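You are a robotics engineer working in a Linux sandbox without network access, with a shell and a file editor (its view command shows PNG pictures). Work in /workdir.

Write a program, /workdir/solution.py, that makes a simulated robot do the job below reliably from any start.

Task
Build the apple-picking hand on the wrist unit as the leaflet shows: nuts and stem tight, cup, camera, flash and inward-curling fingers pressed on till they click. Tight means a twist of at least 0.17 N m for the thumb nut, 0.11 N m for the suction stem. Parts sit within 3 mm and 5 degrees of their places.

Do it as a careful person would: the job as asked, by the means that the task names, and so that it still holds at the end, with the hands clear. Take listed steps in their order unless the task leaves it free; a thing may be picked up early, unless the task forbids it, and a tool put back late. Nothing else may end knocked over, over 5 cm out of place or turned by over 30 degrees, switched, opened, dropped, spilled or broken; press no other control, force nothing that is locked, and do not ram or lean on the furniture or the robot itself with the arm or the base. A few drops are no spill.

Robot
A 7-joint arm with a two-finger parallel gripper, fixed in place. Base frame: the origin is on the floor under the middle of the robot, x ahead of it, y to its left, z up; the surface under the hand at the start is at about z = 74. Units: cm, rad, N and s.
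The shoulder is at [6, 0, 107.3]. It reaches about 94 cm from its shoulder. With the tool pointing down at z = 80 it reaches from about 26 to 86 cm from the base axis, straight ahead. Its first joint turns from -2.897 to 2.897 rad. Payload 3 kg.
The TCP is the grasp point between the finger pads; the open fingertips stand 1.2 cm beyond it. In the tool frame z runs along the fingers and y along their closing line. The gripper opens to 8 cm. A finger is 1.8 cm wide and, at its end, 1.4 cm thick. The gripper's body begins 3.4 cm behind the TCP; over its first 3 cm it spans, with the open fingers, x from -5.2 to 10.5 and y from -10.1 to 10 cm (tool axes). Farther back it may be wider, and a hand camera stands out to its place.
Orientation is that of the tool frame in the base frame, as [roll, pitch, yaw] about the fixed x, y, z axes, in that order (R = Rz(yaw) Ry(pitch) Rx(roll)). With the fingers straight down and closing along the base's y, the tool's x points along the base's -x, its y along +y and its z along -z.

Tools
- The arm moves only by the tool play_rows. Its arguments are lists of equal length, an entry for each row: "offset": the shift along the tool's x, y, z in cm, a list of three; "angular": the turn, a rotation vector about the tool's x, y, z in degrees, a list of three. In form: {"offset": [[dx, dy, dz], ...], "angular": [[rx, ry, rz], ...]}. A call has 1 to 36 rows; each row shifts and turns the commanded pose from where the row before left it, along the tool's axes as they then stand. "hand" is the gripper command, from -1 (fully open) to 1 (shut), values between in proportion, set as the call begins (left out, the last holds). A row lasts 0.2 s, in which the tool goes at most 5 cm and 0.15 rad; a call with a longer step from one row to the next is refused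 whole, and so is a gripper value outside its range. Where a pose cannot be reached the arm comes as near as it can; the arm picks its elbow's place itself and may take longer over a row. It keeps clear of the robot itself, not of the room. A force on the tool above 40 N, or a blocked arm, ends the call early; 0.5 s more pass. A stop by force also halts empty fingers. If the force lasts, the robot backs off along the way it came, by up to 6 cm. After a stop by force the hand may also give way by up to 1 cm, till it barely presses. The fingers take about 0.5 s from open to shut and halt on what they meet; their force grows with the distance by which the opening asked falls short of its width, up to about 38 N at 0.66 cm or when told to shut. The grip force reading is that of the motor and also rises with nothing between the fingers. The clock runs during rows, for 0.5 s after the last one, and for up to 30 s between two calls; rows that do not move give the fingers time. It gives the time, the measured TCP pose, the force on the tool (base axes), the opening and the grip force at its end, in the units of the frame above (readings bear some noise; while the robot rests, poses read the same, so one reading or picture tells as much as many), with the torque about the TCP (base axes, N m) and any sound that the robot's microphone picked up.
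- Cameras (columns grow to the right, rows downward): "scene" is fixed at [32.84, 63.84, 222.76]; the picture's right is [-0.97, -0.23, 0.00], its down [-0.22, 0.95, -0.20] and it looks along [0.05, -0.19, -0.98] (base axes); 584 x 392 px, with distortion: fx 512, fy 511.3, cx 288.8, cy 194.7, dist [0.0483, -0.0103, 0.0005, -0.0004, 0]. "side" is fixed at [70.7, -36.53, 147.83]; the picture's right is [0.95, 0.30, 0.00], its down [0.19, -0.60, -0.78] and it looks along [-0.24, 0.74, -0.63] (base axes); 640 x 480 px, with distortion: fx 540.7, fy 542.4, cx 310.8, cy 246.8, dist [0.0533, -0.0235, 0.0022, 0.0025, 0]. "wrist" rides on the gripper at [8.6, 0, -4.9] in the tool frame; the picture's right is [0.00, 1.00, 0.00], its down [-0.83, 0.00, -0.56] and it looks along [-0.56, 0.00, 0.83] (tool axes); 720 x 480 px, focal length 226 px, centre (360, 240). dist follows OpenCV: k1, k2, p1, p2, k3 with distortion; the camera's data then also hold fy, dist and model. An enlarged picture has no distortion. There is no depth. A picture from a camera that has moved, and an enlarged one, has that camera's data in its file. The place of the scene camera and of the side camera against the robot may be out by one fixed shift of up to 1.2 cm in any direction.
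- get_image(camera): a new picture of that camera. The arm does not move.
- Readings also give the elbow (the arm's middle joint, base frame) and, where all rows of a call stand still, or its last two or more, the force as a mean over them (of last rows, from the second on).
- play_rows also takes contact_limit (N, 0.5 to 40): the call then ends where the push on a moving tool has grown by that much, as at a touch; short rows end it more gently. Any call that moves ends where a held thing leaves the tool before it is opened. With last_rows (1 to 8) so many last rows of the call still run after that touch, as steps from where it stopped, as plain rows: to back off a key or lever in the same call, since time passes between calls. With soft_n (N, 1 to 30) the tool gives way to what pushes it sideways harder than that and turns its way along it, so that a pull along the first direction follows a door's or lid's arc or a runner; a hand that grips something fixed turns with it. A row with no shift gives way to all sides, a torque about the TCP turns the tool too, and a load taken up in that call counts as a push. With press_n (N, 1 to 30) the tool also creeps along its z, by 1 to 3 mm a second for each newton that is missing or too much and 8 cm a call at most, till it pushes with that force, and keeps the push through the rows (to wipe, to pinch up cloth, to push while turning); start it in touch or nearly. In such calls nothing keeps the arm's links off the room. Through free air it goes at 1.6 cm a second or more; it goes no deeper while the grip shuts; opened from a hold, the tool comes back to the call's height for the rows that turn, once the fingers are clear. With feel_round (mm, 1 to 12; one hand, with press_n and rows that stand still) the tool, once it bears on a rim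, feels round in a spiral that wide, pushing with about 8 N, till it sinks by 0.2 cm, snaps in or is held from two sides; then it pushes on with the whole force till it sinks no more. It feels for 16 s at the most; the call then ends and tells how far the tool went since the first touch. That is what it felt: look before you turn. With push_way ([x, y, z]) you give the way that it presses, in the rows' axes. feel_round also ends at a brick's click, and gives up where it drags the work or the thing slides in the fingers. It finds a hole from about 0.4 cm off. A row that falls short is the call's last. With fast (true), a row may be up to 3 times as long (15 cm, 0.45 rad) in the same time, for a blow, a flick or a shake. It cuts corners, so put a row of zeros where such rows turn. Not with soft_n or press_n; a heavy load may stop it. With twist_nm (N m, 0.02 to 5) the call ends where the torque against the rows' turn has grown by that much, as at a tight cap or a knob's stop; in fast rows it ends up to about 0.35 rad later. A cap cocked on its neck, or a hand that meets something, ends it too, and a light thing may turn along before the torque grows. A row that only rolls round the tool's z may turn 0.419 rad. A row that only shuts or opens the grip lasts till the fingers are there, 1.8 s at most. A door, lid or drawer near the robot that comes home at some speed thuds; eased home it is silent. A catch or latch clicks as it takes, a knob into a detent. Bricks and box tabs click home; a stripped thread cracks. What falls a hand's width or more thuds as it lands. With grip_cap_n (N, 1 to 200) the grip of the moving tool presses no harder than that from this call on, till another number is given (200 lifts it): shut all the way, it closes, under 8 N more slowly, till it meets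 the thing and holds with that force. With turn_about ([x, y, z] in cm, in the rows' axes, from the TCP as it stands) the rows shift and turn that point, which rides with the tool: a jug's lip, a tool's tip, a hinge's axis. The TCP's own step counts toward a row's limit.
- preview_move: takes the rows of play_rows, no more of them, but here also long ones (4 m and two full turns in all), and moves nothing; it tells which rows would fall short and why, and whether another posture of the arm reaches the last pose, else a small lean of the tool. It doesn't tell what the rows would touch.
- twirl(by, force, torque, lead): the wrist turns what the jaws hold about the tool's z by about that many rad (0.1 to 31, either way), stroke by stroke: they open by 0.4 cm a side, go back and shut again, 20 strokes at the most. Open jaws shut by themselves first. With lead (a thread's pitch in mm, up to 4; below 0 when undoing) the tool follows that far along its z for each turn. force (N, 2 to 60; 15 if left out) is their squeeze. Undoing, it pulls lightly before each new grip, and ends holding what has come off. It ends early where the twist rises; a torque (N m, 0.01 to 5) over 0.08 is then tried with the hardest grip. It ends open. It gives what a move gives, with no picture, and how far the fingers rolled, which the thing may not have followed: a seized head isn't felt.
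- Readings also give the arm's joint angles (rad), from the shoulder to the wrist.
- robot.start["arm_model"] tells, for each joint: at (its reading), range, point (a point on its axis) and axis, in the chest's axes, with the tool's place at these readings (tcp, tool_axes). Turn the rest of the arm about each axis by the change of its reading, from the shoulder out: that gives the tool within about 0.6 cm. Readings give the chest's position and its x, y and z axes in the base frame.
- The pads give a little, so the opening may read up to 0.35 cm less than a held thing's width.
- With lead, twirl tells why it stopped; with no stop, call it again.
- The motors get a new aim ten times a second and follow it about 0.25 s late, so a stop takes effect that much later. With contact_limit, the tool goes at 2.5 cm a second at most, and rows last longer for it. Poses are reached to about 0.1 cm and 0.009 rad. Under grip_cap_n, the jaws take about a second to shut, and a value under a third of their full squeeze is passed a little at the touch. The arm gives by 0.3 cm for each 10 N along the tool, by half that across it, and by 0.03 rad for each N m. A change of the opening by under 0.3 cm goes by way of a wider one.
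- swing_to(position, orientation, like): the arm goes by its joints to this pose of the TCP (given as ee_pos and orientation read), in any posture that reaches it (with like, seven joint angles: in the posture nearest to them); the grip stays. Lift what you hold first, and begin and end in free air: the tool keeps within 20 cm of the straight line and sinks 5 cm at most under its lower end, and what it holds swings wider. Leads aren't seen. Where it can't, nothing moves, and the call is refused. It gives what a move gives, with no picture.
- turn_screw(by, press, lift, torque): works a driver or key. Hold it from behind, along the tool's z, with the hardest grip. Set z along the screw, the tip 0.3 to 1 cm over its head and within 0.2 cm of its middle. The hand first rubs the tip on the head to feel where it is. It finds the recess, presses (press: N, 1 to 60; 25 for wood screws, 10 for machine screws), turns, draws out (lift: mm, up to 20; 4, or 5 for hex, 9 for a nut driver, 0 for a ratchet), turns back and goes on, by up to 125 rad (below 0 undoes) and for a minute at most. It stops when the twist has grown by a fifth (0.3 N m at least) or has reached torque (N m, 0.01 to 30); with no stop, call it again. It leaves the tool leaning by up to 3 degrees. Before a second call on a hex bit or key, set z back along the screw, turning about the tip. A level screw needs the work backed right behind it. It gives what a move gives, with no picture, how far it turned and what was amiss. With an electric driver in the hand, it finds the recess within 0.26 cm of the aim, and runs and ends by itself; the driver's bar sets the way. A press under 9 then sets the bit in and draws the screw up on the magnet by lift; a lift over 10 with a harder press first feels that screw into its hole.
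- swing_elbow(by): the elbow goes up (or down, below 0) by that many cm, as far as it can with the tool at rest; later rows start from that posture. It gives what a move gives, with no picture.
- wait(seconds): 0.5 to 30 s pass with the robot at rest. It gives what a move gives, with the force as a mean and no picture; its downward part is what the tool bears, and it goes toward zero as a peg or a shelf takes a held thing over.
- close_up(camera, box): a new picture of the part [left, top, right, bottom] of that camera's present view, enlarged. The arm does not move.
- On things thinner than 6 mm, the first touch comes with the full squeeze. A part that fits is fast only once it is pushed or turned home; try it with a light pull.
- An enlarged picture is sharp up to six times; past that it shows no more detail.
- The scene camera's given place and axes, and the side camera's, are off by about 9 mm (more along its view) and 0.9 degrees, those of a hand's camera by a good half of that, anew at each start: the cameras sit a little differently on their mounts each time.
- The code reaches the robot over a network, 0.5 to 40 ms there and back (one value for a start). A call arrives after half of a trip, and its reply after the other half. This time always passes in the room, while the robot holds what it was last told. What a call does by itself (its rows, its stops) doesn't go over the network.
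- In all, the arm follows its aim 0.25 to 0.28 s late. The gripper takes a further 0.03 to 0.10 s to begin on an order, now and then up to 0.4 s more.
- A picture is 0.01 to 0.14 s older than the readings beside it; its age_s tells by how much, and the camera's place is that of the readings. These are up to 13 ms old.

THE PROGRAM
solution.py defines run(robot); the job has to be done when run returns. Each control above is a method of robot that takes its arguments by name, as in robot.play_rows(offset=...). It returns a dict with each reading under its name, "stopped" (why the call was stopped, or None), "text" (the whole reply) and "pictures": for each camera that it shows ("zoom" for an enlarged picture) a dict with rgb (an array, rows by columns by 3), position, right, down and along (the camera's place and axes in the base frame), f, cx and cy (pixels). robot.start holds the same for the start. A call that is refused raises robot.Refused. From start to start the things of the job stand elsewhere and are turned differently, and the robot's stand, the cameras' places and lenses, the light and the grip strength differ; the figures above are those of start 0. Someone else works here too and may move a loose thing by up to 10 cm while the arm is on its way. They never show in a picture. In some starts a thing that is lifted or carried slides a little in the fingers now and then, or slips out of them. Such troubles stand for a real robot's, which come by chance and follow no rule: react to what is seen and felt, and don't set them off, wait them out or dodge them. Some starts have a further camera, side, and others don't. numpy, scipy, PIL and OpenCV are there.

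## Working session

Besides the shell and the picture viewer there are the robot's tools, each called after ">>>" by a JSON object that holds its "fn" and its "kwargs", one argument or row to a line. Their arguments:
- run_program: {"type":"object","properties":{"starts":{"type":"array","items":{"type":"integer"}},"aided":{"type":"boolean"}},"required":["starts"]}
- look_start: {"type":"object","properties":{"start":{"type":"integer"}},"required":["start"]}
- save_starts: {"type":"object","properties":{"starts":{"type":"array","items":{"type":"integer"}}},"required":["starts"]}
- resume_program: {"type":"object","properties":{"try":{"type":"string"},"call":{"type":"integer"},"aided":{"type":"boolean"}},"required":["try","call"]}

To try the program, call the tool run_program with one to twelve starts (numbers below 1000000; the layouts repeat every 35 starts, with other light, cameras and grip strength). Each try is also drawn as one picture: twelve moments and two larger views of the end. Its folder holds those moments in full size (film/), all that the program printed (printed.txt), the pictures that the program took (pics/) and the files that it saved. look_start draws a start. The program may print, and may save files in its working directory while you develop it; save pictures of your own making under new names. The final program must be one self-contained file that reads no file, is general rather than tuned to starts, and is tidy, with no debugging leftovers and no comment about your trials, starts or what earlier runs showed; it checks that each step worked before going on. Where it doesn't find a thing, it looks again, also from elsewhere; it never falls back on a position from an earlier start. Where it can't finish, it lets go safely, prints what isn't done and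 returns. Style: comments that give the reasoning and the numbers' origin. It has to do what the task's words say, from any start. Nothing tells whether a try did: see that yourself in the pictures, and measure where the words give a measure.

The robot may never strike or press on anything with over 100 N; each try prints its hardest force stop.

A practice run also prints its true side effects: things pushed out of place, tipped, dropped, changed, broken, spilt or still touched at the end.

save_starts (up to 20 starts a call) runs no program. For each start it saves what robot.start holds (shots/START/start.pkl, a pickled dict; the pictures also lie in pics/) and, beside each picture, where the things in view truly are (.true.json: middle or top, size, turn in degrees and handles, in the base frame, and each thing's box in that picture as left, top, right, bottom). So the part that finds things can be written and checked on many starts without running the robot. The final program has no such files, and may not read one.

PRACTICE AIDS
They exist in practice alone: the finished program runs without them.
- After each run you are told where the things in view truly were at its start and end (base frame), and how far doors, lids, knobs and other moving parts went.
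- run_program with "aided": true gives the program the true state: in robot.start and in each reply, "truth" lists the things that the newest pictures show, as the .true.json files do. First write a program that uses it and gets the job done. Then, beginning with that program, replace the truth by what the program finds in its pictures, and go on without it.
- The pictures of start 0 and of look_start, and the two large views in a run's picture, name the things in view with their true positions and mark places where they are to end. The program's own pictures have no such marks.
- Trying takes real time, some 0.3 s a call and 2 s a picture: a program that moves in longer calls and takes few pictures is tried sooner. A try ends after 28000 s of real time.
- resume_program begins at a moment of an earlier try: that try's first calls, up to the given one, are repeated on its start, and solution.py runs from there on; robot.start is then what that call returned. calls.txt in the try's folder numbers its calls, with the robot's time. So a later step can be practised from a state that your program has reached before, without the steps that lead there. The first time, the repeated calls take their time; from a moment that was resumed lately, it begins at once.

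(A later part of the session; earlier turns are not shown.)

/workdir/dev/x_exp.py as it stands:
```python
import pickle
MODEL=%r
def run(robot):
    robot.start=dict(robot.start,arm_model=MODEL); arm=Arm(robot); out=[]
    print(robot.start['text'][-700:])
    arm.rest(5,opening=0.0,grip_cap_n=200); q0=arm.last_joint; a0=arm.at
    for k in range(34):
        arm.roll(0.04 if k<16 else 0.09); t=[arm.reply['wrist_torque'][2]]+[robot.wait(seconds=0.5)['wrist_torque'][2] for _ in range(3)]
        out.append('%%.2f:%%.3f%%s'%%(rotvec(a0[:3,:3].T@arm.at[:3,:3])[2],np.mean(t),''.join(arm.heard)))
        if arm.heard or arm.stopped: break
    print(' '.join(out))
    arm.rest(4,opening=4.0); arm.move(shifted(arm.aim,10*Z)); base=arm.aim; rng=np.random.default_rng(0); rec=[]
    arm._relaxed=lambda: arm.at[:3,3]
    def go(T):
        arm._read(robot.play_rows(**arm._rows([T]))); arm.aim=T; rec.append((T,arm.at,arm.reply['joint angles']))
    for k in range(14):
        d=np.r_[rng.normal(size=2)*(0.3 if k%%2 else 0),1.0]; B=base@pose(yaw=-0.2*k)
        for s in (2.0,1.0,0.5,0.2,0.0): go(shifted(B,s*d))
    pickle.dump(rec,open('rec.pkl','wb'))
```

```bash
cd /workdir && cat dev/src/c_vision.py; cat dev/x_log.py dev/show.sh /tmp/x_exp.py dev/build.py
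```

```text
# ---------------------------------------------------------------- seeing

# The hand camera in the tool frame, as the robot's data give it.
CAMERA_ON_TOOL = pose((8.6, 0, -4.9), rot(-34.24 * DEG * Y) @ rot(90 * DEG * Z))

# How well a pixel's class (columns) agrees with a surface's colour (rows).  Shaded steel reads
# as dark, as does the shaded side of anything; red and brass blend where they meet.
GRASS = 6                                       # a class that no part's colour agrees with
AGREEMENT = np.array([[1.0, 0.6, 0.0, 0.0, 0.2, 0.0, 0.2],
                      [0.2, 1.0, 0.0, 0.0, 0.0, 0.1, 0.0],
                      [0.0, 0.2, 1.0, 0.2, 0.0, 0.0, 0.0],
                      [0.0, 0.2, 0.2, 1.0, 0.0, 0.0, 0.0],
                      [0.1, 0.3, 0.0, 0.0, 1.0, 0.0, 0.0],
                      [0.0, 0.2, 0.0, 0.0, 0.0, 1.0, 0.0],
                      [0.8, 0.8, 0.8, 0.8, 0.8, 0.8, 0.8]], np.float32)

# The ways in which a fit may move a thing, as (shift, turn) in the base frame.
SLIDE = np.eye(6)[[0, 1]]
LEVEL = np.eye(6)[[0, 1, 5]]
RAISED = np.eye(6)[[0, 1, 2, 5]]
FREE = np.eye(6)
BINS = 8                                        # edge directions told apart in a search
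CELL = 4                                        # pixels to a cell of a view's depth map


def classify(rgb):
    """Each pixel's colour class.  The greys (table, steel) give the cast and the brightness."""
    rgb = cv2.GaussianBlur(rgb, (0, 0), 0.7) + 4
    some = rgb[::6, ::6].reshape(-1, 3)
    grey = some[(some.min(1) > 0.68 * some.max(1)) & (some.max(1) > 50) & (some.max(1) < 250)]
    if len(grey) < 50:
        grey = np.full((1, 3), 150.0)
    cast = np.median(grey / grey.mean(1, keepdims=True), axis=0)
    hue, saturation, value = cv2.split(cv2.cvtColor((rgb / cast).astype(np.float32), cv2.COLOR_RGB2HSV))
    value = value / np.percentile(grey.mean(1), 70)
    classes = np.array([RED, WARM, GRASS, GREEN, BLUE, RED], np.uint8)[np.digitize(hue, (18, 62, 125, 190, 280))]
    plain = saturation < 0.24 + 0.035 / np.maximum(value, 0.05)
    return np.where(plain, np.where(value < 0.58, DARK, PALE), classes).astype(np.uint8)


@dataclass
class Lens:
    """What calibration has found out about the hand camera."""
    mount: np.ndarray = field(default_factory=pose)             # true pose against the given one
    offsets: list = field(default_factory=list)                 # the tool's readings against the camera's


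class View:
    """A picture of the hand camera, and where it was taken from."""

    def __init__(self, picture, lens, opening, aim):
        self.lens, self.aim = lens, aim
        axes = np.array([picture[k] for k in ('right', 'down', 'along')], float)
        self.given = pose(picture['position'], rot(rotvec(axes.T)))
        self.f = picture['f']
        self.centre = np.array([picture['cx'], picture['cy']]) - 0.5      # pixels count from their middles
        self.hand = Solids(jaw_corners(max(opening - 0.1, 0)) + hand_corners()[:1])
        rgb = np.asarray(picture['rgb'], np.float32)
        self.size = np.array(rgb.shape[1::-1])
        self.classes = classify(rgb)
        # The root evens out grain and contrast between bright and dark places.
        self.tone = cv2.GaussianBlur(np.sqrt(rgb + 10), (0, 0), 0.8)
        grain = np.percentile(norm(self.tone[2:] - self.tone[:-2])[::4, ::4], 25) / 2
        self.faint = max(0.17, 5 * grain)       # the slope of an edge that counts by half
        self._ridges = None
        self.refresh()

    def refresh(self):
        """Takes over the latest calibration."""
        given = shifted(self.given, np.mean(self.lens.offsets, axis=0))
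        self.tool = given @ inv(CAMERA_ON_TOOL)
        self.pose = given @ self.lens.mount
        self.eye = self.pose[:3, 3]

    def local(self, points):
        return (points - self.eye) @ self.pose[:3, :3]

    def pixels(self, points):
        q = self.local(points)
        return self.centre + self.f * q[..., :2] / np.maximum(q[..., 2:], 0.1)

    def rays(self, pixels):
        return unit(np.c_[(pixels - self.centre) / self.f, np.ones(len(pixels))]) @ self.pose[:3, :3].T

    def scale(self, point):
        """Pixels to a cm at that point."""
        return self.f / max(self.local(point)[2], 1.0)

    def frames(self, points, border=1):
        uv = self.pixels(points)
        return ((uv >= border) & (uv <= self.size - 1 - border)).all(-1)

    def shows(self, points, others=(), border=1):
        """Which points are in the picture, hidden neither by the hand nor by those things."""
        shown = self.frames(points, border)
        screens = [(self.hand, self.tool)] + [(thing.kind.shape, thing.pose) for thing in others]
        for solids, T in screens:
            to_eye = self.eye - points[shown]
            off_line = norm(np.cross(unit(to_eye), apply(T, solids.middle) - points[shown]))
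            i = np.flatnonzero(shown)[off_line < solids.radius]
            if len(i):
                shown[i] = ~solids.hides(apply(inv(T), points[i]), apply(inv(T), self.eye))
        return shown

    def across(self, points, along):
        """The direction in the picture that crosses edges which run that way."""
        return unit(self.pixels(points + 0.01 * along) - self.pixels(points))[:, ::-1] * (1, -1)

    def crossings(self, uv, normal, reach):
        """The four strongest edges within reach on each line: their offsets in pixels and their worth."""
        steps = np.arange(-reach - 2, reach + 3, dtype=float)
        line = uv[:, None] + steps[None, :, None] * normal[:, None]
        beside = 1.5 * (normal[:, ::-1] * (1, -1))[:, None]
        tone = sum(cv2.remap(self.tone, (line + k * beside).astype(np.float32), None, cv2.INTER_LINEAR,
                             borderMode=cv2.BORDER_REPLICATE) for k in (-1, 0, 1)) / 3
        slope = norm(tone[:, 2:] - tone[:, :-2]) / 2
        a, b, c = slope[:, :-2], slope[:, 1:-1], slope[:, 2:]
        peak = (b >= a) & (b > c) & (b > self.faint / 3)
        offset = steps[2:-2] + np.where(peak, (a - c) / 2 / np.minimum(a - 2 * b + c, -1e-9), 0)
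        worth = peak * b ** 2 / (b ** 2 + self.faint ** 2) * (0.6 + 0.4 * b / (slope.max(1, keepdims=True) + 1e-6))
        best = np.argsort(-worth, axis=1)[:, :4]
        return np.take_along_axis(offset, best, 1), np.take_along_axis(worth, best, 1)

    def ridges(self, slack):
        """For each edge direction, how strong an edge lies within about slack cm of each pixel."""
        slack = int(np.clip(round(slack * self.scale(self.aim)), 1, 20))
        if self._ridges is None or self._ridges[0] != slack:
            gx, gy = (cv2.Sobel(self.tone, cv2.CV_32F, *order) / 8 for order in ((1, 0), (0, 1)))
            xx, yy, xy = (gx * gx).sum(2), (gy * gy).sum(2), (gx * gy).sum(2)
            power, angle = np.hypot(xx - yy, 2 * xy), np.arctan2(2 * xy, xx - yy) / 2
            worth = 255 * power / (power + (1.5 * self.faint) ** 2)
            disc = cv2.getStructuringElement(cv2.MORPH_ELLIPSE, (2 * slack + 1,) * 2)
            self._ridges = slack, np.array([
                cv2.dilate((worth * np.cos(angle - k * np.pi / BINS) ** 8).astype(np.uint8), disc)
                for k in range(BINS)])
        return self._ridges[1]

    def forget(self):
        """Starts the map of how far away the known things are, with the hand alone."""
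        self.refresh()
        self.depth = np.full(self.size[::-1] // CELL, np.inf, np.float32)
        self.learn(self.hand, self.tool)

    def learn(self, solids, T):
        """Enters a known thing into that map."""
        rows, columns = self.depth.shape
        uv = self.pixels(apply(T, solids.corners)) / CELL
        (u0, v0), (u1, v1) = (np.clip(c, 0, (columns, rows)).astype(int) for c in (uv.min(0), uv.max(0) + 1))
        if u1 > u0 and v1 > v0:
            grid = np.mgrid[v0:v1, u0:u1].reshape(2, -1).T[:, ::-1]
            rays = self.rays((grid + 0.5) * CELL - 0.5) @ T[:3, :3]
            eye = apply(inv(T), self.eye)[None]
            far = np.concatenate([solids.cast(eye, some) for some in np.array_split(rays, len(rays) // 2000 + 1)])
            self.depth[v0:v1, u0:u1] = np.minimum(self.depth[v0:v1, u0:u1], far.reshape(v1 - v0, -1))

    def sample(self, points):
        """Row and column of each point, and whether it is in the picture before all known things."""
        uv = np.round(self.pixels(points)).astype(int)
        inside = ((uv >= 0) & (uv < self.size)).all(-1)
        u, v = uv[..., 0] * inside, uv[..., 1] * inside
        return v, u, inside & (norm(points - self.eye) < self.depth[v // CELL, u // CELL] + 0.5)


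def edge_lines(thing, view, others, reach):
    """The thing's edge points that a view shows, and what the picture has across each of them."""
    shape, T = thing.kind.shape, thing.pose
    scale = view.scale(thing.middle)
    reach = int(np.clip(reach * scale, 3, 60))
    i = shape.edges_from(apply(inv(T), view.eye))
    i = i[::int(np.ceil(len(i) / 900)) or 1]
    i = i[view.shows(apply(T, shape.edge[i]), others, border=3)]
    if len(i) < 8:
        return None
    points = apply(T, shape.edge[i])
    normal = view.across(points, shape.along[i] @ T[:3, :3].T)
    return points, normal, reach, scale, *view.crossings(view.pixels(points), normal, reach)


def fit(thing, views, others=(), ways=LEVEL, reaches=(0.6, 0.3, 0.15), calibrate=False):
    """Moves a thing till its edges lie on those of the pictures, seeking them within each reach in turn.

    With calibrate, the camera's mount is fitted along with it.
    """
    for reach in reaches:
        rates, offsets, worths, wide, fine = [], [], [], [], []
        for view in views:
            lines = edge_lines(thing, view, others, reach)
            if lines is None:
                continue
            points, normal, pixels, scale, offset, worth = lines
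            q = view.local(points)
            # How far each point moves across its edge, in pixels, for a shift in the camera's axes.
            slant = (normal * q[:, :2]).sum(1) / q[:, 2]
            pull = np.c_[normal, -slant] * view.f / q[:, 2:]
            push = pull @ view.pose[:3, :3].T
            rate = np.c_[push, np.cross(points - thing.middle, push)] @ ways.T
            rates.append(np.c_[rate, -pull, -np.cross(q, pull)] if calibrate else rate)
            offsets.append(offset)
            worths.append(worth)
            wide.append(np.full(len(q), pixels / 2))
            fine.append(np.full(len(q), max(0.8, pixels / 6, 0.012 * scale)))   # models hold to 0.012 cm
        if not rates:
            return
        J, offset, worth, wide, fine = map(np.concatenate, (rates, offsets, worths, wide, fine))
        # Damping keeps still what the pictures leave open; a turn is weighed by the thing's size.
        stiffness = norm(ways * np.repeat((1, thing.kind.shape.radius), 3))
        damping = np.diag(np.r_[stiffness, (1, 1, 1, 30, 30, 30)][:J.shape[1]] ** 2) * 5 / reach ** 2
        x = np.zeros(J.shape[1])
        for share in np.linspace(0, 1, 12):     # each point trusts near edges more and more
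            sigma = wide ** (1 - share) * fine ** share
            weight = worth * np.exp(-((offset - (J @ x)[:, None]) / sigma[:, None]) ** 2 / 2)
            total = weight.sum(1)
            goal = (weight * offset).sum(1) / np.maximum(total, 1e-9)
            weighted = J.T * (total / (total + 0.2) / sigma ** 2)
            x = np.linalg.solve(weighted @ J + damping, weighted @ goal)
        move, middle = x[:len(ways)] @ ways, thing.middle
        thing.pose = pose(middle + move[:3], rot(move[3:])) @ pose(-middle) @ thing.pose
        if calibrate:
            views[0].lens.mount = views[0].lens.mount @ pose(x[-6:-3], rot(x[-3:]))
            for view in views:
                view.refresh()


def likeness(thing, views, others=()):
    """How well the pictures bear a thing out (0 to 1), and how many whole sights of it they hold."""
    shape, T = thing.kind.shape, thing.pose
    edges = colours = sights = 0.0
    for view in views:
        if not view.frames(thing.corners[::3]).any():
            continue
        i = shape.faces_from(apply(inv(T), view.eye))
        points = apply(T, shape.face[i])
        shown = view.shows(points, others)
        lines = edge_lines(thing, view, others, 0.1) if shown.any() else None
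        if lines is not None:
            *_, scale, offset, worth = lines
            u, v = np.round(view.pixels(points[shown])).astype(int).T
            hit = worth * np.exp(-(offset / max(1.3, 0.06 * scale)) ** 2 / 2)
            edges += shown.mean() * hit.max(1).mean()
            colours += shown.mean() * AGREEMENT[shape.colour[i[shown]], view.classes[v, u]].mean()
            sights += shown.mean()
    return (edges * colours / sights ** 2 if sights else 0.0), sights


def best_fit(kind, starts, views, others, ways, enough=1.0):
    """Fits a thing from each of those poses till one is good enough; gives the best likeness, sights and pose."""
    best = (-1.0, 0.0, None)
    for start in starts:
        trial = Thing(kind, start)
        fit(trial, views, others, ways, (0.5, 0.3, 0.15, 0.1))
        best = max(best, (*likeness(trial, views, others), trial.pose), key=lambda entry: entry[0])
        if best[0] > enough:
            break
    return best


def matches(kind, turns, spots, views, slack):
    """Tries a kind of thing in each of those poses on each spot; gives the best for each spot.

    A spot is the ground under the point 1 cm up the thing's own axis.  Edges count within
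    slack cm.  Returns the scores and the poses.
    """
    shape = kind.shape
    scores, chosen = np.zeros(len(spots)), np.zeros(len(spots), int)
    turns = [shifted(T, -apply(T, Z) * (1, 1, 0)) for T in turns]
    tiles = np.unique(np.floor(spots[:, :2] / 10), axis=0, return_inverse=True)[1].ravel()
    for tile in np.unique(tiles):               # within a tile the same points show
        j = np.flatnonzero(tiles == tile)
        here, middle = spots[j, None].astype(np.float32), spots[j].mean(0)
        near = [view for view in views if view.frames(spots[j]).any()]
        for k, T in enumerate(turns):
            sums = np.zeros((4, len(j)))
            for view in near:
                e, f = shape.outlook(apply(inv(T), view.eye - middle))
                points = apply(T, np.r_[shape.edge[e], shape.face[f]])
                normal = view.across(points[:len(e)] + middle, shape.along[e] @ T[:3, :3].T)
                bins = np.round(np.arctan2(normal[:, 1], normal[:, 0]) * BINS / np.pi).astype(int) % BINS
                (ve, vf), (ue, uf), (se, sf) = (np.split(a, [len(e)], axis=1) for a in view.sample(here + points))
                sums += ((view.ridges(slack)[bins, ve, ue] * se).mean(1) / 255, se.mean(1),
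                         (AGREEMENT[shape.colour[f], view.classes[vf, uf]] * sf).mean(1), sf.mean(1))
            score = sums[0] / (sums[1] + 0.2) * sums[2] / (sums[3] + 0.2)      # a glimpse proves little
            better = score > scores[j]
            scores[j[better]], chosen[j[better]] = score[better], k
    return scores, [shifted(turns[k], spot) for k, spot in zip(chosen, spots)]


# ---- development harness (not part of the final program)
import pickle, time, traceback, os
np.set_printoptions(precision=2, suppress=True, linewidth=220)
_L = []; _calls = [0]; _t0 = time.time(); _JOB = [None]; _VIEWS = []; _CK = []
def log(*a):
    j = _JOB[0]; _L.append('[%d %.0f/%.0f] ' % (_calls[0], j.arm.reply['time_s'] if j else 0, time.time() - _t0) + ' '.join(map(str, a)))
def U(T):
    s = _JOB[0].scene
    if s is None: return T[:3, 3]
    Q = inv(s.unit.pose) @ T
    return '%s y%.1f t%.1f' % (Q[:3, 3], np.degrees(bearing_of(Q[:3, 0])), np.degrees(np.arccos(min(1, abs(Q[2, 2])))))
class _Robot:
    def __init__(s, r): s._r = r; s.start = r.start; s.Refused = r.Refused
    def __getattr__(s, n):
        def f(**k):
            r = getattr(s._r, n)(**k); _calls[0] += 1
            if 'ee_pos' in r and n != 'close_up':
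                T = pose(r['ee_pos'], Rotation.from_euler('xyz', r['orientation']).as_matrix())
                o = {a: (np.round(b, 2).tolist() if a != 'offset' else len(b)) for a, b in k.items() if a not in ('angular', 'push_way')}
                log('    .', n[:4], ' '.join('%s=%s' % (a[:4], b) for a, b in o.items()), '->', U(T), 'F', np.array(r.get('mean force', r['contact_force'])), 'Tz %.2f' % r['wrist_torque'][2],
                    'w %.2f' % r['grip_width'], 'q7 %.2f' % r['joint angles'][6], r.get('heard') or '', ('STOP ' + r['stopped'].replace('the force on the tool changed by as much as was asked', 'contact').split('; the commanded')[0]) if r['stopped'] else '', r.get('fingers rolled', ''), r.get('strokes', ''))
                if 'truth' in r and n == 'play_rows': _JOB[0].truth = r['truth']
            return r
        return f
def _wrap(cls, name, show):
    f = getattr(cls, name)
    def g(self, *a, **k):
        t = time.process_time()
        try: r = f(self, *a, **k)
        except Trouble as e: log(name, 'TROUBLE', e); raise
        log(name, show(self, r, *a, **k), '(%.0fs)' % (time.process_time() - t)); return r
    setattr(cls, name, g)
def _plan(p):
    return '%s%s from %s grasp %s lean %.0f/%.0f cost %.1f+%.1f+%.1f open %.1f laden %d to %s' % ('' if p.seat else 'PARK ', p.thing.kind.name, U(p.thing.pose), p.grasp.pose[:3, 3], lean_of(p.pick.pose) / DEG if p.pick else -1, lean_of(p.put.pose) / DEG, p.grasp.cost, p.pick.cost if p.pick else 0, p.put.cost, p.pick.opening if p.pick else 0, len(p.pick.way_laden) if p.pick else 0, U(p.put.part))
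_like = likeness; _LIKES = []
def likeness(*a, **k):
    r = _like(*a, **k); _LIKES.append(r); return r
def _likes():
    s = ' '.join('%.2f/%.1f' % x for x in _LIKES[-12:]); _LIKES.clear(); return s
_wrap(Job, 'next_plan', lambda s, r, seat: '== ' + _plan(r))
_wrap(Job, 'survey', lambda s, r: 'unit %s %.2f mount %s %s missing %s' % (s.scene.unit.place, np.degrees(bearing_of(s.scene.unit.pose[:3, 0])), s.arm.lens.mount[:3, 3], rotvec(s.arm.lens.mount[:3, :3]) * 1000, [k.name for k in s.scene.missing()]))
_wrap(Scene, 'discover', lambda s, r, *a: (_likes() and '') + 'least %.2f ' % a[-1] + '; '.join('%s %s %.2f' % (t.kind.name[-6:], U(t.pose), _like(t, a[0], s.besides(t))[0]) for t in r))
_wrap(Job, 'forget_moved', lambda s, r, *a: '%s %s' % ([t.kind.name for t in r], _likes()))
_wrap(Job, 'measure', lambda s, r, t, target: '%s h=%s %s d=%s %s' % (t.kind.name, r and round(r, 2), U(t.pose), (t.pose - target)[:3, 3], _likes()))
for _n in ('lower', 'press', 'turn_down', 'seek', 'abandon', 'park', 'finish'): _wrap(Job, _n, lambda s, r, *a: r)
_wrap(Job, 'carry', lambda s, r, p: '' if r is p else 'REPLAN ' + _plan(r))
_wrap(Job, 'take', lambda s, r, p: 'vs plan %s %s bias %s %s %s' % ((s.in_hand - inv(p.grasp.pose))[:3, 3], rotvec(s.in_hand[:3, :3] @ p.grasp.pose[:3, :3]) / DEG, (s.first_sight[1] @ s.in_hand - s.in_hand)[:3, 3], rotvec(s.first_sight[1][:3, :3]) / DEG, _likes()))
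_wrap(Job, 'attempt', lambda s, r, *a: '')
def _refit(self, thing, views, f=Job.refit):
    T = thing.pose; r = f(self, thing, views); log('refit', thing.kind.name, r, (thing.pose - T)[:3, 3], '%.1f' % (apart(T, thing.pose)[1] / DEG), _likes()); return r
Job.refit = _refit
def _hold(self, f=Job.check_hold):
    H = self.in_hand; _LIKES.clear()
    try: f(self)
    finally: log('hold', self.held.kind.name, 'foot', (self.in_hand - H)[:3, 3], 'turn', rotvec(self.in_hand[:3, :3] @ H[:3, :3].T) / DEG, _likes())
Job.check_hold = _hold
def _view(self, p, aim, f=Arm.view):
    j = _JOB[0]
    _VIEWS.append(dict(call=_calls[0], pic={k: (np.asarray(x, np.uint8) if k == 'rgb' else x) for k, x in p.items()}, at=self.at, width=self.width, aim=aim, held=j.in_hand if j.held else None,
                       things=[(t.kind.name, t.pose, t.loose, t is j.held) for t in j.scene.things] if j.scene else []))
    _VIEWS[-1]['pic']['rgb'] = cv2.imencode('.png', _VIEWS[-1]['pic']['rgb'])[1]
    return f(self, p, aim)
Arm.view = _view
def _state(j):
    return dict(call=_calls[0], things=[(t.kind.name, t.pose, t.loose) for t in j.scene.things], outline=j.scene.outline, mount=j.arm.lens.mount, offsets=list(j.arm.lens.offsets), aim=j.arm.aim,
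                built=[j.scene.things.index(t) for _, t in j.built], model=j.arm.robot.start['arm_model'])
def _step(self, seat, f=Job.step):
    _CK.append(_state(self)); return f(self, seat)
Job.step = _step
def _init(self, robot, f=Job.__init__):
    f(self, robot); _JOB[0] = self
Job.__init__ = _init
_RESUME = None
def _resume(robot):
    ck = pickle.loads(__import__('base64').b64decode(_RESUME)); _calls[0] = ck['call']
    robot.start = dict(robot.start, arm_model=ck['model'], pictures=dict(wrist=dict(rgb=np.zeros((480, 720, 3)), f=ck['f'], cx=360, cy=240)))
    def find(j):
        K = {k.name: k for k in PARTS + (UNIT, LEAFLET, PEG_BOARD)}; T = [Thing(K[n], p, l) for n, p, l in ck['things']]
        j.scene = Scene(T[0]); j.scene.things = T; j.scene.outline = ck['outline']; j.planner = Planner(j.scene, j.arm)
        j.arm.lens.mount = ck['mount']; j.arm.lens.offsets = ck['offsets']; j.arm.aim = ck['aim']; j.skip = list(ck['built']); j.left = ck.get('steps', 99)
    def step(j, seat, f=Job.step):
        if j.skip: j.built.append((seat, j.scene.things[j.skip.pop(0)])); return True
        j.left -= 1
        return j.left >= 0 and f(j, seat)
    Job.find_the_unit = find; Job.survey = lambda j: None; Job.step = step
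def run(robot, f=run):
    robot = _Robot(robot)
    if _RESUME: _resume(robot)
    try: f(robot)
    except BaseException: log(traceback.format_exc()); print(traceback.format_exc()[-600:])
    finally:
        open('log.txt', 'w').write('\n'.join(_L) + '\n'); j = _JOB[0]
        pickle.dump(dict(views=_VIEWS, ck=_CK, mount=j.arm.lens.mount, offsets=j.arm.lens.offsets, f=robot.start['pictures']['wrist']['f'], things=[(t.kind.name, t.pose, t.loose) for t in j.scene.things] if j.scene else []), open('dev.pkl', 'wb'))
        print('robot %.0f s, real %.0f s, cpu %.0f s, %d calls, %d pictures' % (j.arm.reply['time_s'], time.time() - _t0, time.process_time(), _calls[0], len(_VIEWS)))
#!/bin/bash
# show.sh RUN [from to]: summary lines of a run's log, or all lines between two calls
L=$(ls -d /workdir/runs/$1*/ | tail -1)log.txt
if [ -z "$2" ]; then grep -v '     \. ' $L | grep -v -E '\] (carry|attempt|lower True|press True|turn_down True|park None)  ?\(|forget_moved \[\]|refit .* True' | sed 's/  */ /g' | cut -c1-${W:-210}
else awk -v a=$2 -v b=$3 '{n=substr($1,2)+0; if(n>=a&&n<=b) print}' $L | sed 's/  */ /g' | cut -c1-${W:-210}; fi
def _twirl(self, f=Arm.twirl, **k):
    f(self, **k); j=_JOB[0]; n=len(j.built); log('TWIRL', self.reply['text'][-400:].replace('\n',' | '))
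    if n not in (5,7,8) or 'torque' not in (self.stopped or ''): return
    stopped=self.stopped; self.heard.clear()
    self.rest(5,opening=0.0,grip_cap_n=200); a0=self.at; out=[]
    for i in range(12 if n==5 else 60):
        if self.last_joint>1.7: self.roll(-4,wait=3,opening=3.3); self.rest(5,opening=0.0); out.append('regrip')
        self.roll(0.015 if i<12 else 0.04); t=[self.reply['wrist_torque'][2]]+[self.robot.wait(seconds=0.5)['wrist_torque'][2] for _ in range(3)]
        out.append('%.3f:%.3f%s'%(rotvec(a0[:3,:3].T@self.at[:3,:3])[2],np.mean(t),''.join(self.heard)))
        if self.heard or self.stopped or (n==5 and abs(np.mean(t))>0.3): break
    log('CURVE',n,' '.join(out)); self.rest(4,opening=3.5); self.stopped=stopped
    if n==8: raise SystemExit
Arm.twirl=_twirl
"""build.py [extra files...]: concatenates dev/src into dev/lib.py; with --solution also into solution.py"""
import glob, sys
text=''.join(open(f).read() for f in sorted(glob.glob('/workdir/dev/src/*.py')))
open('/workdir/dev/lib.py','w').write(text)
if '--solution' in sys.argv:
    extra=''.join(open(f).read() for f in sys.argv[1:] if f.endswith('.py'))
    open('/workdir/solution.py','w').write((text+extra).rstrip('\n')+'\n')
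```

```bash
cd /workdir && export OMP_NUM_THREADS=1 OPENBLAS_NUM_THREADS=1 && python3 dev/build.py --solution && ls runs/013_start1 runs/010_start0 | head -40; W=190 dev/show.sh 013_start1
```

```text
runs/010_start0:
calls.txt
dev.pkl
film
film.png
log.txt
pics
printed.txt
solution.py

runs/013_start1:
calls.txt
dev.pkl
film
film.png
log.txt
pics
printed.txt
solution.py
[27 43/140] discover least 0.58 board [27.53 8.52 0. ] y-180.0 t0.0 0.72; mb nut [15.94 -3.86 0. ] y45.0 t0.0 0.88; mb nut [ 4. 10.43 0. ] y45.0 t0.0 0.86; mb nut [ 38.54 -15.61 0. ] y45.0 t
[27 43/141] discover least 0.47 (0s)
[27 43/141] survey unit [44.56 37.48 73.99] -44.98 mount [-0.07 -0.01 -1.08] [-1.13 -6.96 2.61] missing [] (82s)
[27 43/142] next_plan == drive gear from [10.81 8.1 0. ] y45.0 t0.0 grasp [0. 0. 2.] lean 0/0 cost 1.3+0.2+1.0 open 5.3 laden 1 to [-0. 0. 6.2] y120.0 t0.0 (1s)
[37 89/171] take vs plan [-0.04 -0.02 -0.08] [-0.05 -0.11 30.23] bias [-0.12 0. 0.1 ] [ 0. 5.81 -0. ] 0.60/0.9 0.63/0.9 0.69/0.9 (1s)
[41 94/179] hold drive gear foot [0. 0. 0.] turn [0. 0. 0.] 0.60/1.0
[44 97/183] hold drive gear foot [0. 0. 0.] turn [0. 0. 0.] 0.66/1.0
[44 97/183] carry REPLAN drive gear from [-0.01 -0.01 12.32] y90.2 t0.2 grasp [-0.04 0. 1.92] lean -1/0 cost 0.0+0.0+1.2 open 0.0 laden 0 to [-0. 0. 6.2] y90.0 t0.0 (1s)
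[52 111/199] measure drive gear h=0.01 [0.02 0.02 5.8 ] y89.5 t0.0 d=[ 0.03 -0. 0. ] 0.67/0.8 0.65/0.8 0.42/0.8 (0s)
[52 111/200] next_plan == knuckle block from [ -1.31 -16.97 0. ] y-147.1 t0.0 grasp [1.11 0. 2.66] lean 15/15 cost 0.4+3.0+2.1 open 3.5 laden 1 to [-0. 3.8 5.8] y90.0 t0.0 (1s)
[63 127/217] take vs plan [-0.05 -0.02 -0.03] [ 0.03 0.1 -0.47] bias [-0.01 0. -0.05] [ 0. -1.3 -0. ] 0.76/1.0 0.75/1.0 (1s)
[67 135/228] hold knuckle block foot [-0.14 0. 0.12] turn [-0. -3.58 0. ] 0.67/1.0 0.75/1.0
[75 145/241] measure knuckle block h=-0.22 [0.03 3.7 5.8 ] y89.4 t0.0 d=[-0.04 -0.09 0. ] 0.78/1.0 (0s)
[75 145/241] next_plan == knuckle block from [-20.38 -11.27 0. ] y-0.8 t0.0 grasp [0.8 0. 2.7] lean 0/0 cost 0.8+1.4+0.5 open 3.5 laden 1 to [-3.29 -1.9 5.8 ] y-150.0 t0.0 (0s)
[86 160/260] take vs plan [ 0.03 0.02 -0.04] [ 0. 0. -0.08] bias [ 0.06 0. -0. ] [-0. 0.89 0. ] 0.81/1.0 0.82/1.0 (1s)
[90 168/273] hold knuckle block foot [0. 0. 0.] turn [0. 0. 0.] 0.82/1.0
[98 179/286] measure knuckle block h=0.07 [-3.2 -1.93 5.8 ] y-149.7 t0.0 d=[ 0.04 -0.09 0. ] 0.82/0.9 (0s)
[98 179/286] next_plan == knuckle block from [-40.5 -12.74 0. ] y-100.8 t0.0 grasp [0.8 0. 2.7] lean 0/0 cost 0.8+0.6+0.3 open 3.5 laden 1 to [ 3.29 -1.9 5.8 ] y-30.0 t0.0 (0s)
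[109 194/302] take vs plan [-0.05 -0.03 -0. ] [ 0. 0. -0.64] bias [ 0.19 0. -0.03] [-0. 1.57 -0. ] 0.82/1.0 0.84/1.0 (1s)
[111 198/308] carry TROUBLE stopped while travelling: stopped in row 12: the held thing left the tool; the commanded pose is now the measured one
[111 198/308] attempt TROUBLE stopped while travelling: stopped in row 12: the held thing left the tool; the commanded pose is now the measured one
[113 201/313] discover least 0.58 (1s)
[115 205/320] discover least 0.58 (2s)
[117 212/327] discover least 0.58 block [-14.97 -6.31 0. ] y-57.0 t0.0 0.75 (1s)
[117 212/327] seek True (4s)
[117 212/327] abandon None (4s)
[117 212/330] next_plan == PARK knuckle block from [-14.97 -6.31 0. ] y-57.0 t0.0 grasp [0. 0. 1.9] lean 0/0 cost 2.7+1.3+0.3 open 5.2 laden 1 to [-39.6 -9.89 0. ] y90.0 t0.0 (2s)
[127 232/349] take vs plan [-0.09 -0.01 -0.03] [0. 0. 0.41] bias [ 0.07 0. -0.01] [0. 1.19 0. ] 0.87/1.0 0.88/1.0 (1s)
[131 243/364] hold knuckle block foot [0. 0. 0.] turn [0. 0. 0.] 0.87/1.0
[139 252/374] next_plan == knuckle block from [-39.57 -9.78 0. ] y91.1 t0.0 grasp [0.8 0. 2.7] lean 0/0 cost 0.8+0.3+0.3 open 3.5 laden 1 to [ 3.29 -1.9 5.8 ] y-30.0 t0.0 (0s)
[150 268/390] take vs plan [0.03 0.01 0.03] [ 0. -0. -0.06] bias [ 0.08 -0. -0.04] [ 0. 0.48 -0. ] 0.86/1.0 0.88/1.0 (1s)
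[154 275/402] hold knuckle block foot [0. 0. 0.] turn [0. 0. 0.] 0.78/1.0
[162 286/415] measure knuckle block h=-0.01 [ 3.28 -1.95 5.8 ] y-29.9 t0.0 d=[-0.04 -0.03 0. ] 0.82/0.9 (0s)
[162 286/417] next_plan == three-armed cover from [-33.42 15.35 0. ] y58.0 t0.0 grasp [0. 0. 2.05] lean 0/0 cost 0.2+0.3+0.7 open 4.3 laden 1 to [-0. 0. 7.45] y150.0 t0.0 (2s)
[173 302/436] take vs plan [-0.03 -0.01 0.01] [-0.09 -0. -0.01] bias [ 0.06 -0. -0.03] [ 0. 0.7 -0.23] 0.76/0.8 0.77/0.8 (1s)
[177 308/446] hold three-armed cover foot [0. 0. 0.] turn [0. 0. 0.] 0.75/0.8
[185 321/462] measure three-armed cover h=0.02 [ 0.03 -0.03 7.45] y149.9 t0.0 d=[-0.01 -0.04 0. ] 0.80/0.9 (0s)
[185 321/462] next_plan == thumb nut from [ 4. 10.43 0. ] y45.0 t0.0 grasp [0. 0. 1.8] lean 0/0 cost 0.0+0.5+0.1 open 4.0 laden 1 to [4.16 2.4 8.63] y165.0 t0.0 (1s)
[195 334/478] take vs plan [ 0. -0.01 0.01] [0. 0. 0.] bias [ 0.28 0. -0.15] [ 0. 2.15 -0. ] 0.72/1.0 0.72/1.0 (1s)
[199 341/487] hold thumb nut foot [0. 0. 0.] turn [0. 0. 0.] 0.75/1.0
[209 352/502] measure thumb nut h=0.63 [4.16 2.39 8.66] y165.7 t0.0 d=[-0. -0.01 0.63] 0.82/1.0 (0s)
[238 441/607] TWIRL , 0.1, -0.1] | mean force: [-0.16, 0.23, -0.03] | wrist_torque: [0.02, 0.01, 0.0] | grip_width: 3.75 | finger_force: 0.0 | joint angles: [0.463, 0.414, 0.229, 2.166, -0.1
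[287 486/714] CURVE 5 0.004:0.085 0.020:0.140 0.036:0.017 0.051:0.122 0.069:0.188 0.080:0.180 0.096:0.062 0.111:0.102 0.127:0.145 0.143:0.100 0.157:0.160 0.170:0.185
[290 493/720] measure thumb nut h=-0.05 [4.15 2.35 8.03] y165.9 t0.0 d=[-0.04 -0.03 0. ] 0.82/1.0 (0s)
[290 493/721] next_plan == thumb nut from [15.94 -3.86 0. ] y45.0 t0.0 grasp [0. 0. 2.1] lean 0/0 cost 0.1+1.7+0.0 open 4.0 laden 1 to [-4.16 2.4 8.63] y135.0 t0.0 (1s)
[300 507/744] take vs plan [0.01 0. 0.05] [0. 0. 0.] bias [ 0.36 0. -0.19] [-0. 3.13 -0. ] 0.74/1.0 0.72/1.0 (1s)
[304 513/757] hold thumb nut foot [0. 0. 0.] turn [0. 0. 0.] 0.74/1.0
[312 523/773] measure thumb nut h=0.61 [-4.15 2.4 8.64] y134.0 t0.0 d=[ 0. -0. 0.61] 0.80/1.0 (0s)
[341 641/972] TWIRL -0.4, 0.0] | mean force: [0.2, -0.01, 0.01] | wrist_torque: [0.01, -0.04, -0.02] | grip_width: 3.88 | finger_force: 0.1 | joint angles: [0.634, 0.405, 0.204, 2.173, -0.13
[343 643/976] measure thumb nut h=-0.02 [-4.13 2.39 8.03] y131.5 t0.0 d=[ 0.02 -0.03 0. ] 0.81/1.0 (0s)
[343 643/977] next_plan == thumb nut from [ 38.54 -15.61 0. ] y45.0 t0.0 grasp [0. 0. 1.8] lean 0/0 cost 0.0+0.6+0.2 open 4.0 laden 1 to [-0. -4.8 8.63] y135.0 t0.0 (0s)
[353 659/997] take vs plan [-0.1 0.03 0.04] [ 0.01 0.12 44.9 ] bias [ 0.36 0. -0.18] [-0. 2.92 0. ] 0.72/1.0 0.74/1.0 (1s)
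[357 665/1006] hold thumb nut foot [0. 0. 0.] turn [0. 0. 0.] 0.74/1.0
[361 669/1015] hold thumb nut foot [0. 0. 0.] turn [0. 0. 0.] 0.70/1.0
[361 669/1015] carry REPLAN thumb nut from [-0.01 -4.77 10.9 ] y90.3 t0.2 grasp [-0.06 -0.09 1.84] lean -1/0 cost 0.0+0.0+0.3 open 0.0 laden 0 to [-0. -4.8 8.63] y90.0 t0.0 (1s)
[369 678/1031] measure thumb nut h=0.58 [-0. -4.81 8.61] y91.7 t0.0 d=[-0.01 -0.01 0.58] 0.80/1.0 (0s)
[398 768/1175] TWIRL 0.8, -0.1, -0.5] | mean force: [0.01, 0.33, -0.03] | wrist_torque: [0.0, 0.0, 0.0] | grip_width: 3.78 | finger_force: 0.2 | joint angles: [0.75, 0.246, 0.017, 2.435, -0.
[639 1000/1872] CURVE 7 0.003:0.092 0.020:0.123 0.036:0.120 0.052:0.105 0.062:0.072 0.078:0.173 0.094:0.177 0.108:0.158 0.123:0.158 0.137:0.118 0.153:0.105 0.167:0.190 0.205:0.223 0.246:0.25
[642 1006/1879] measure thumb nut h=0.01 [ 0. -4.8 8.03] y89.5 t0.0 d=[ 0. -0. 0.] 0.79/1.0 (0s)
[642 1006/1880] next_plan == suction stem from [-29.17 1.22 0. ] y45.0 t0.0 grasp [0. 0. 1.8] lean 0/0 cost 0.2+0.0+0.2 open 4.0 laden 1 to [-0. 0. 10.05] y120.0 t0.0 (1s)
[646 1016/1891] refit suction stem False [0. 0. 0.] 0.0 0.00/1.0
[649 1020/1897] discover least 0.58 n stem [-24.53 -1.69 0. ] y45.0 t0.0 0.79 (0s)
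[649 1020/1897] seek True (0s)
[649 1020/1897] take TROUBLE a suction stem had to be found again
[649 1020/1897] attempt TROUBLE a suction stem had to be found again
[649 1020/1898] next_plan == suction stem from [-24.53 -1.69 0. ] y45.0 t0.0 grasp [0. 0. 2.1] lean 0/0 cost 0.3+0.4+0.1 open 4.0 laden 1 to [-0. 0. 10.05] y120.0 t0.0 (1s)
[659 1034/1920] take vs plan [-0. -0.03 -0.08] [0. 0. 0.] bias [ 0.09 0. -0.06] [-0. 0.34 0. ] 0.86/1.0 0.87/1.0 (1s)
[663 1038/1929] hold suction stem foot [0. 0. 0.] turn [0. 0. 0.] 0.87/1.0
[671 1048/1943] measure suction stem h=0.46 [-0. -0. 10.11] y120.9 t0.0 d=[-0. 0. 0.46] 0.88/1.0 (0s)
[688 1104/2017] TWIRL 0.6, -0.2] | mean force: [0.21, -0.07, -0.06] | wrist_torque: [-0.02, -0.04, 0.01] | grip_width: 3.76 | finger_force: 0.0 | joint angles: [0.915, 0.318, -0.14, 2.267, 0
[931 1339/2413] CURVE 8 0.004:0.142 0.019:0.138 0.035:0.150 0.051:0.120 0.064:0.118 0.077:0.140 0.093:0.250 0.105:0.318 0.120:0.245 0.140:0.253 0.155:0.255 0.166:0.245 0.210:0.193 0.252:0.09
[932 1344/2415] Traceback (most recent call last):
 File "solution.py", line 1988, in run
 try: f(robot)
 ~^^^^^^^
 File "solution.py", line 1891, in run
 if not job.step(seat):
 ~~~~~~~~^^^^^^
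 File "solution.py", line 1967, in _step
 _CK.append(_state(self)); return f(self, seat)
 ~^^^^^^^^^^^^
 File "solution.py", line 1872, in step
 if self.attempt(seat):
 ~~~~~~~~~~~~^^^^^^
 File "solution.py", line 1928, in g
 try: r = f(self, *a, **k)
 ~^^^^^^^^^^^^^^^
 File "solution.py", line 1863, in attempt
 if self.build_in(plan):
 ~~~~~~~~~~~~~^^^^^^
 File "solution.py", line 1824, in build_in
 tight = self.turn_down(seat, thing, target)
 File "solution.py", line 1928, in g
 try: r = f(self, *a, **k)
 ~^^^^^^^^^^^^^^^
 File "solution.py", line 1804, in turn_down
 arm.twirl(by=6, force=15, torque=seat.torque, lead=10 * PITCH)
 ~~~~~~~~~^^^^^^^^^^^^^^^^^^^^^^^^^^^^^^^^^^^^^^^^^^^^^^^^^^^^^
 File "solution.py", line 2005, in _twirl
 if n==8: raise SystemExit
 ^^^^^^^^^^^^^^^^
SystemExit
```

```bash
cd /workdir && ls runs/013_start1/pics | tail -4; ls runs/013_start1/pics | grep -c true; tail -5 runs/013_start1/calls.txt | cut -c1-300; cat shots/0/pics/*wrist*.true.json | head -c 1500
```

```text
714_zoom.json
714_zoom.png
722_zoom.json
722_zoom.png
0
928 1339.0 s play_rows
929 1340.0 s wait
930 1341.1 s wait
931 1342.1 s wait
932 1344.1 s play_rows
{"time_s": 0.0, "things": [{"name": "drive gear", "centre": [26.1, 38.5, 74.8], "size": [3.7, 3.7, 1.6], "yaw": 39.0, "tilt": 0, "foot_top_z": [74.0, 75.5], "box": [375, 76, 400, 105]}, {"name": "knuckle block", "centre": [28.6, 31.1, 75.9], "size": [3.6, 2.0, 3.8], "yaw": 41.0, "tilt": 0, "foot_top_z": [74.0, 77.8], "box": [326, 94, 351, 125]}, {"name": "knuckle block", "centre": [37.2, 57.7, 75.9], "size": [3.6, 2.0, 3.8], "yaw": -95.0, "tilt": 0, "foot_top_z": [74.0, 77.8], "box": [476, 158, 503, 174]}, {"name": "knuckle block", "centre": [20.4, 46.1, 75.9], "size": [3.6, 2.0, 3.8], "yaw": -158.0, "tilt": 0, "foot_top_z":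 [74.0, 77.8], "box": [434, 19, 457, 61]}, {"name": "three-armed cover", "centre": [27.4, 67.7, 75.1], "size": [10.3, 9.3, 2.2], "yaw": -146.0, "tilt": 0, "foot_top_z": [74.0, 76.2], "box": [534, 78, 609, 146]}, {"name": "thumb nut", "centre": [32.8, 50.7, 75.2], "size": [2.5, 2.4, 2.5], "yaw": -135.0, "tilt": 0, "foot_top_z": [74.0, 76.5], "box": [449, 131, 468, 149]}, {"name": "thumb nut", "centre": [85.8, 22.4, 75.2], "size": [2.5, 2.4, 2.5], "yaw": -144.0, "tilt": 0, "foot_top_z": [74.0, 76.5], "box": [314, 324, 323, 335]}, {"name": "thumb nut", "centre": [44.7, 25.0, 75.2], "size": [2.5, 2.4, 2.5], "yaw": 26.0, "tilt": 0, "foot_top_z": [74.0, 76.5], "box": [304, 198, 318, 213]}, {"name": "suction stem", "centre": [53.0, 51.3, 75.6], "size": [2.4, 2.4, 3.2], "yaw": -21.0, "tilt": 0, "foot_top_z": [74.0, 77.2], "box": [431, 234, 444, 246]}, {"name": "su
```

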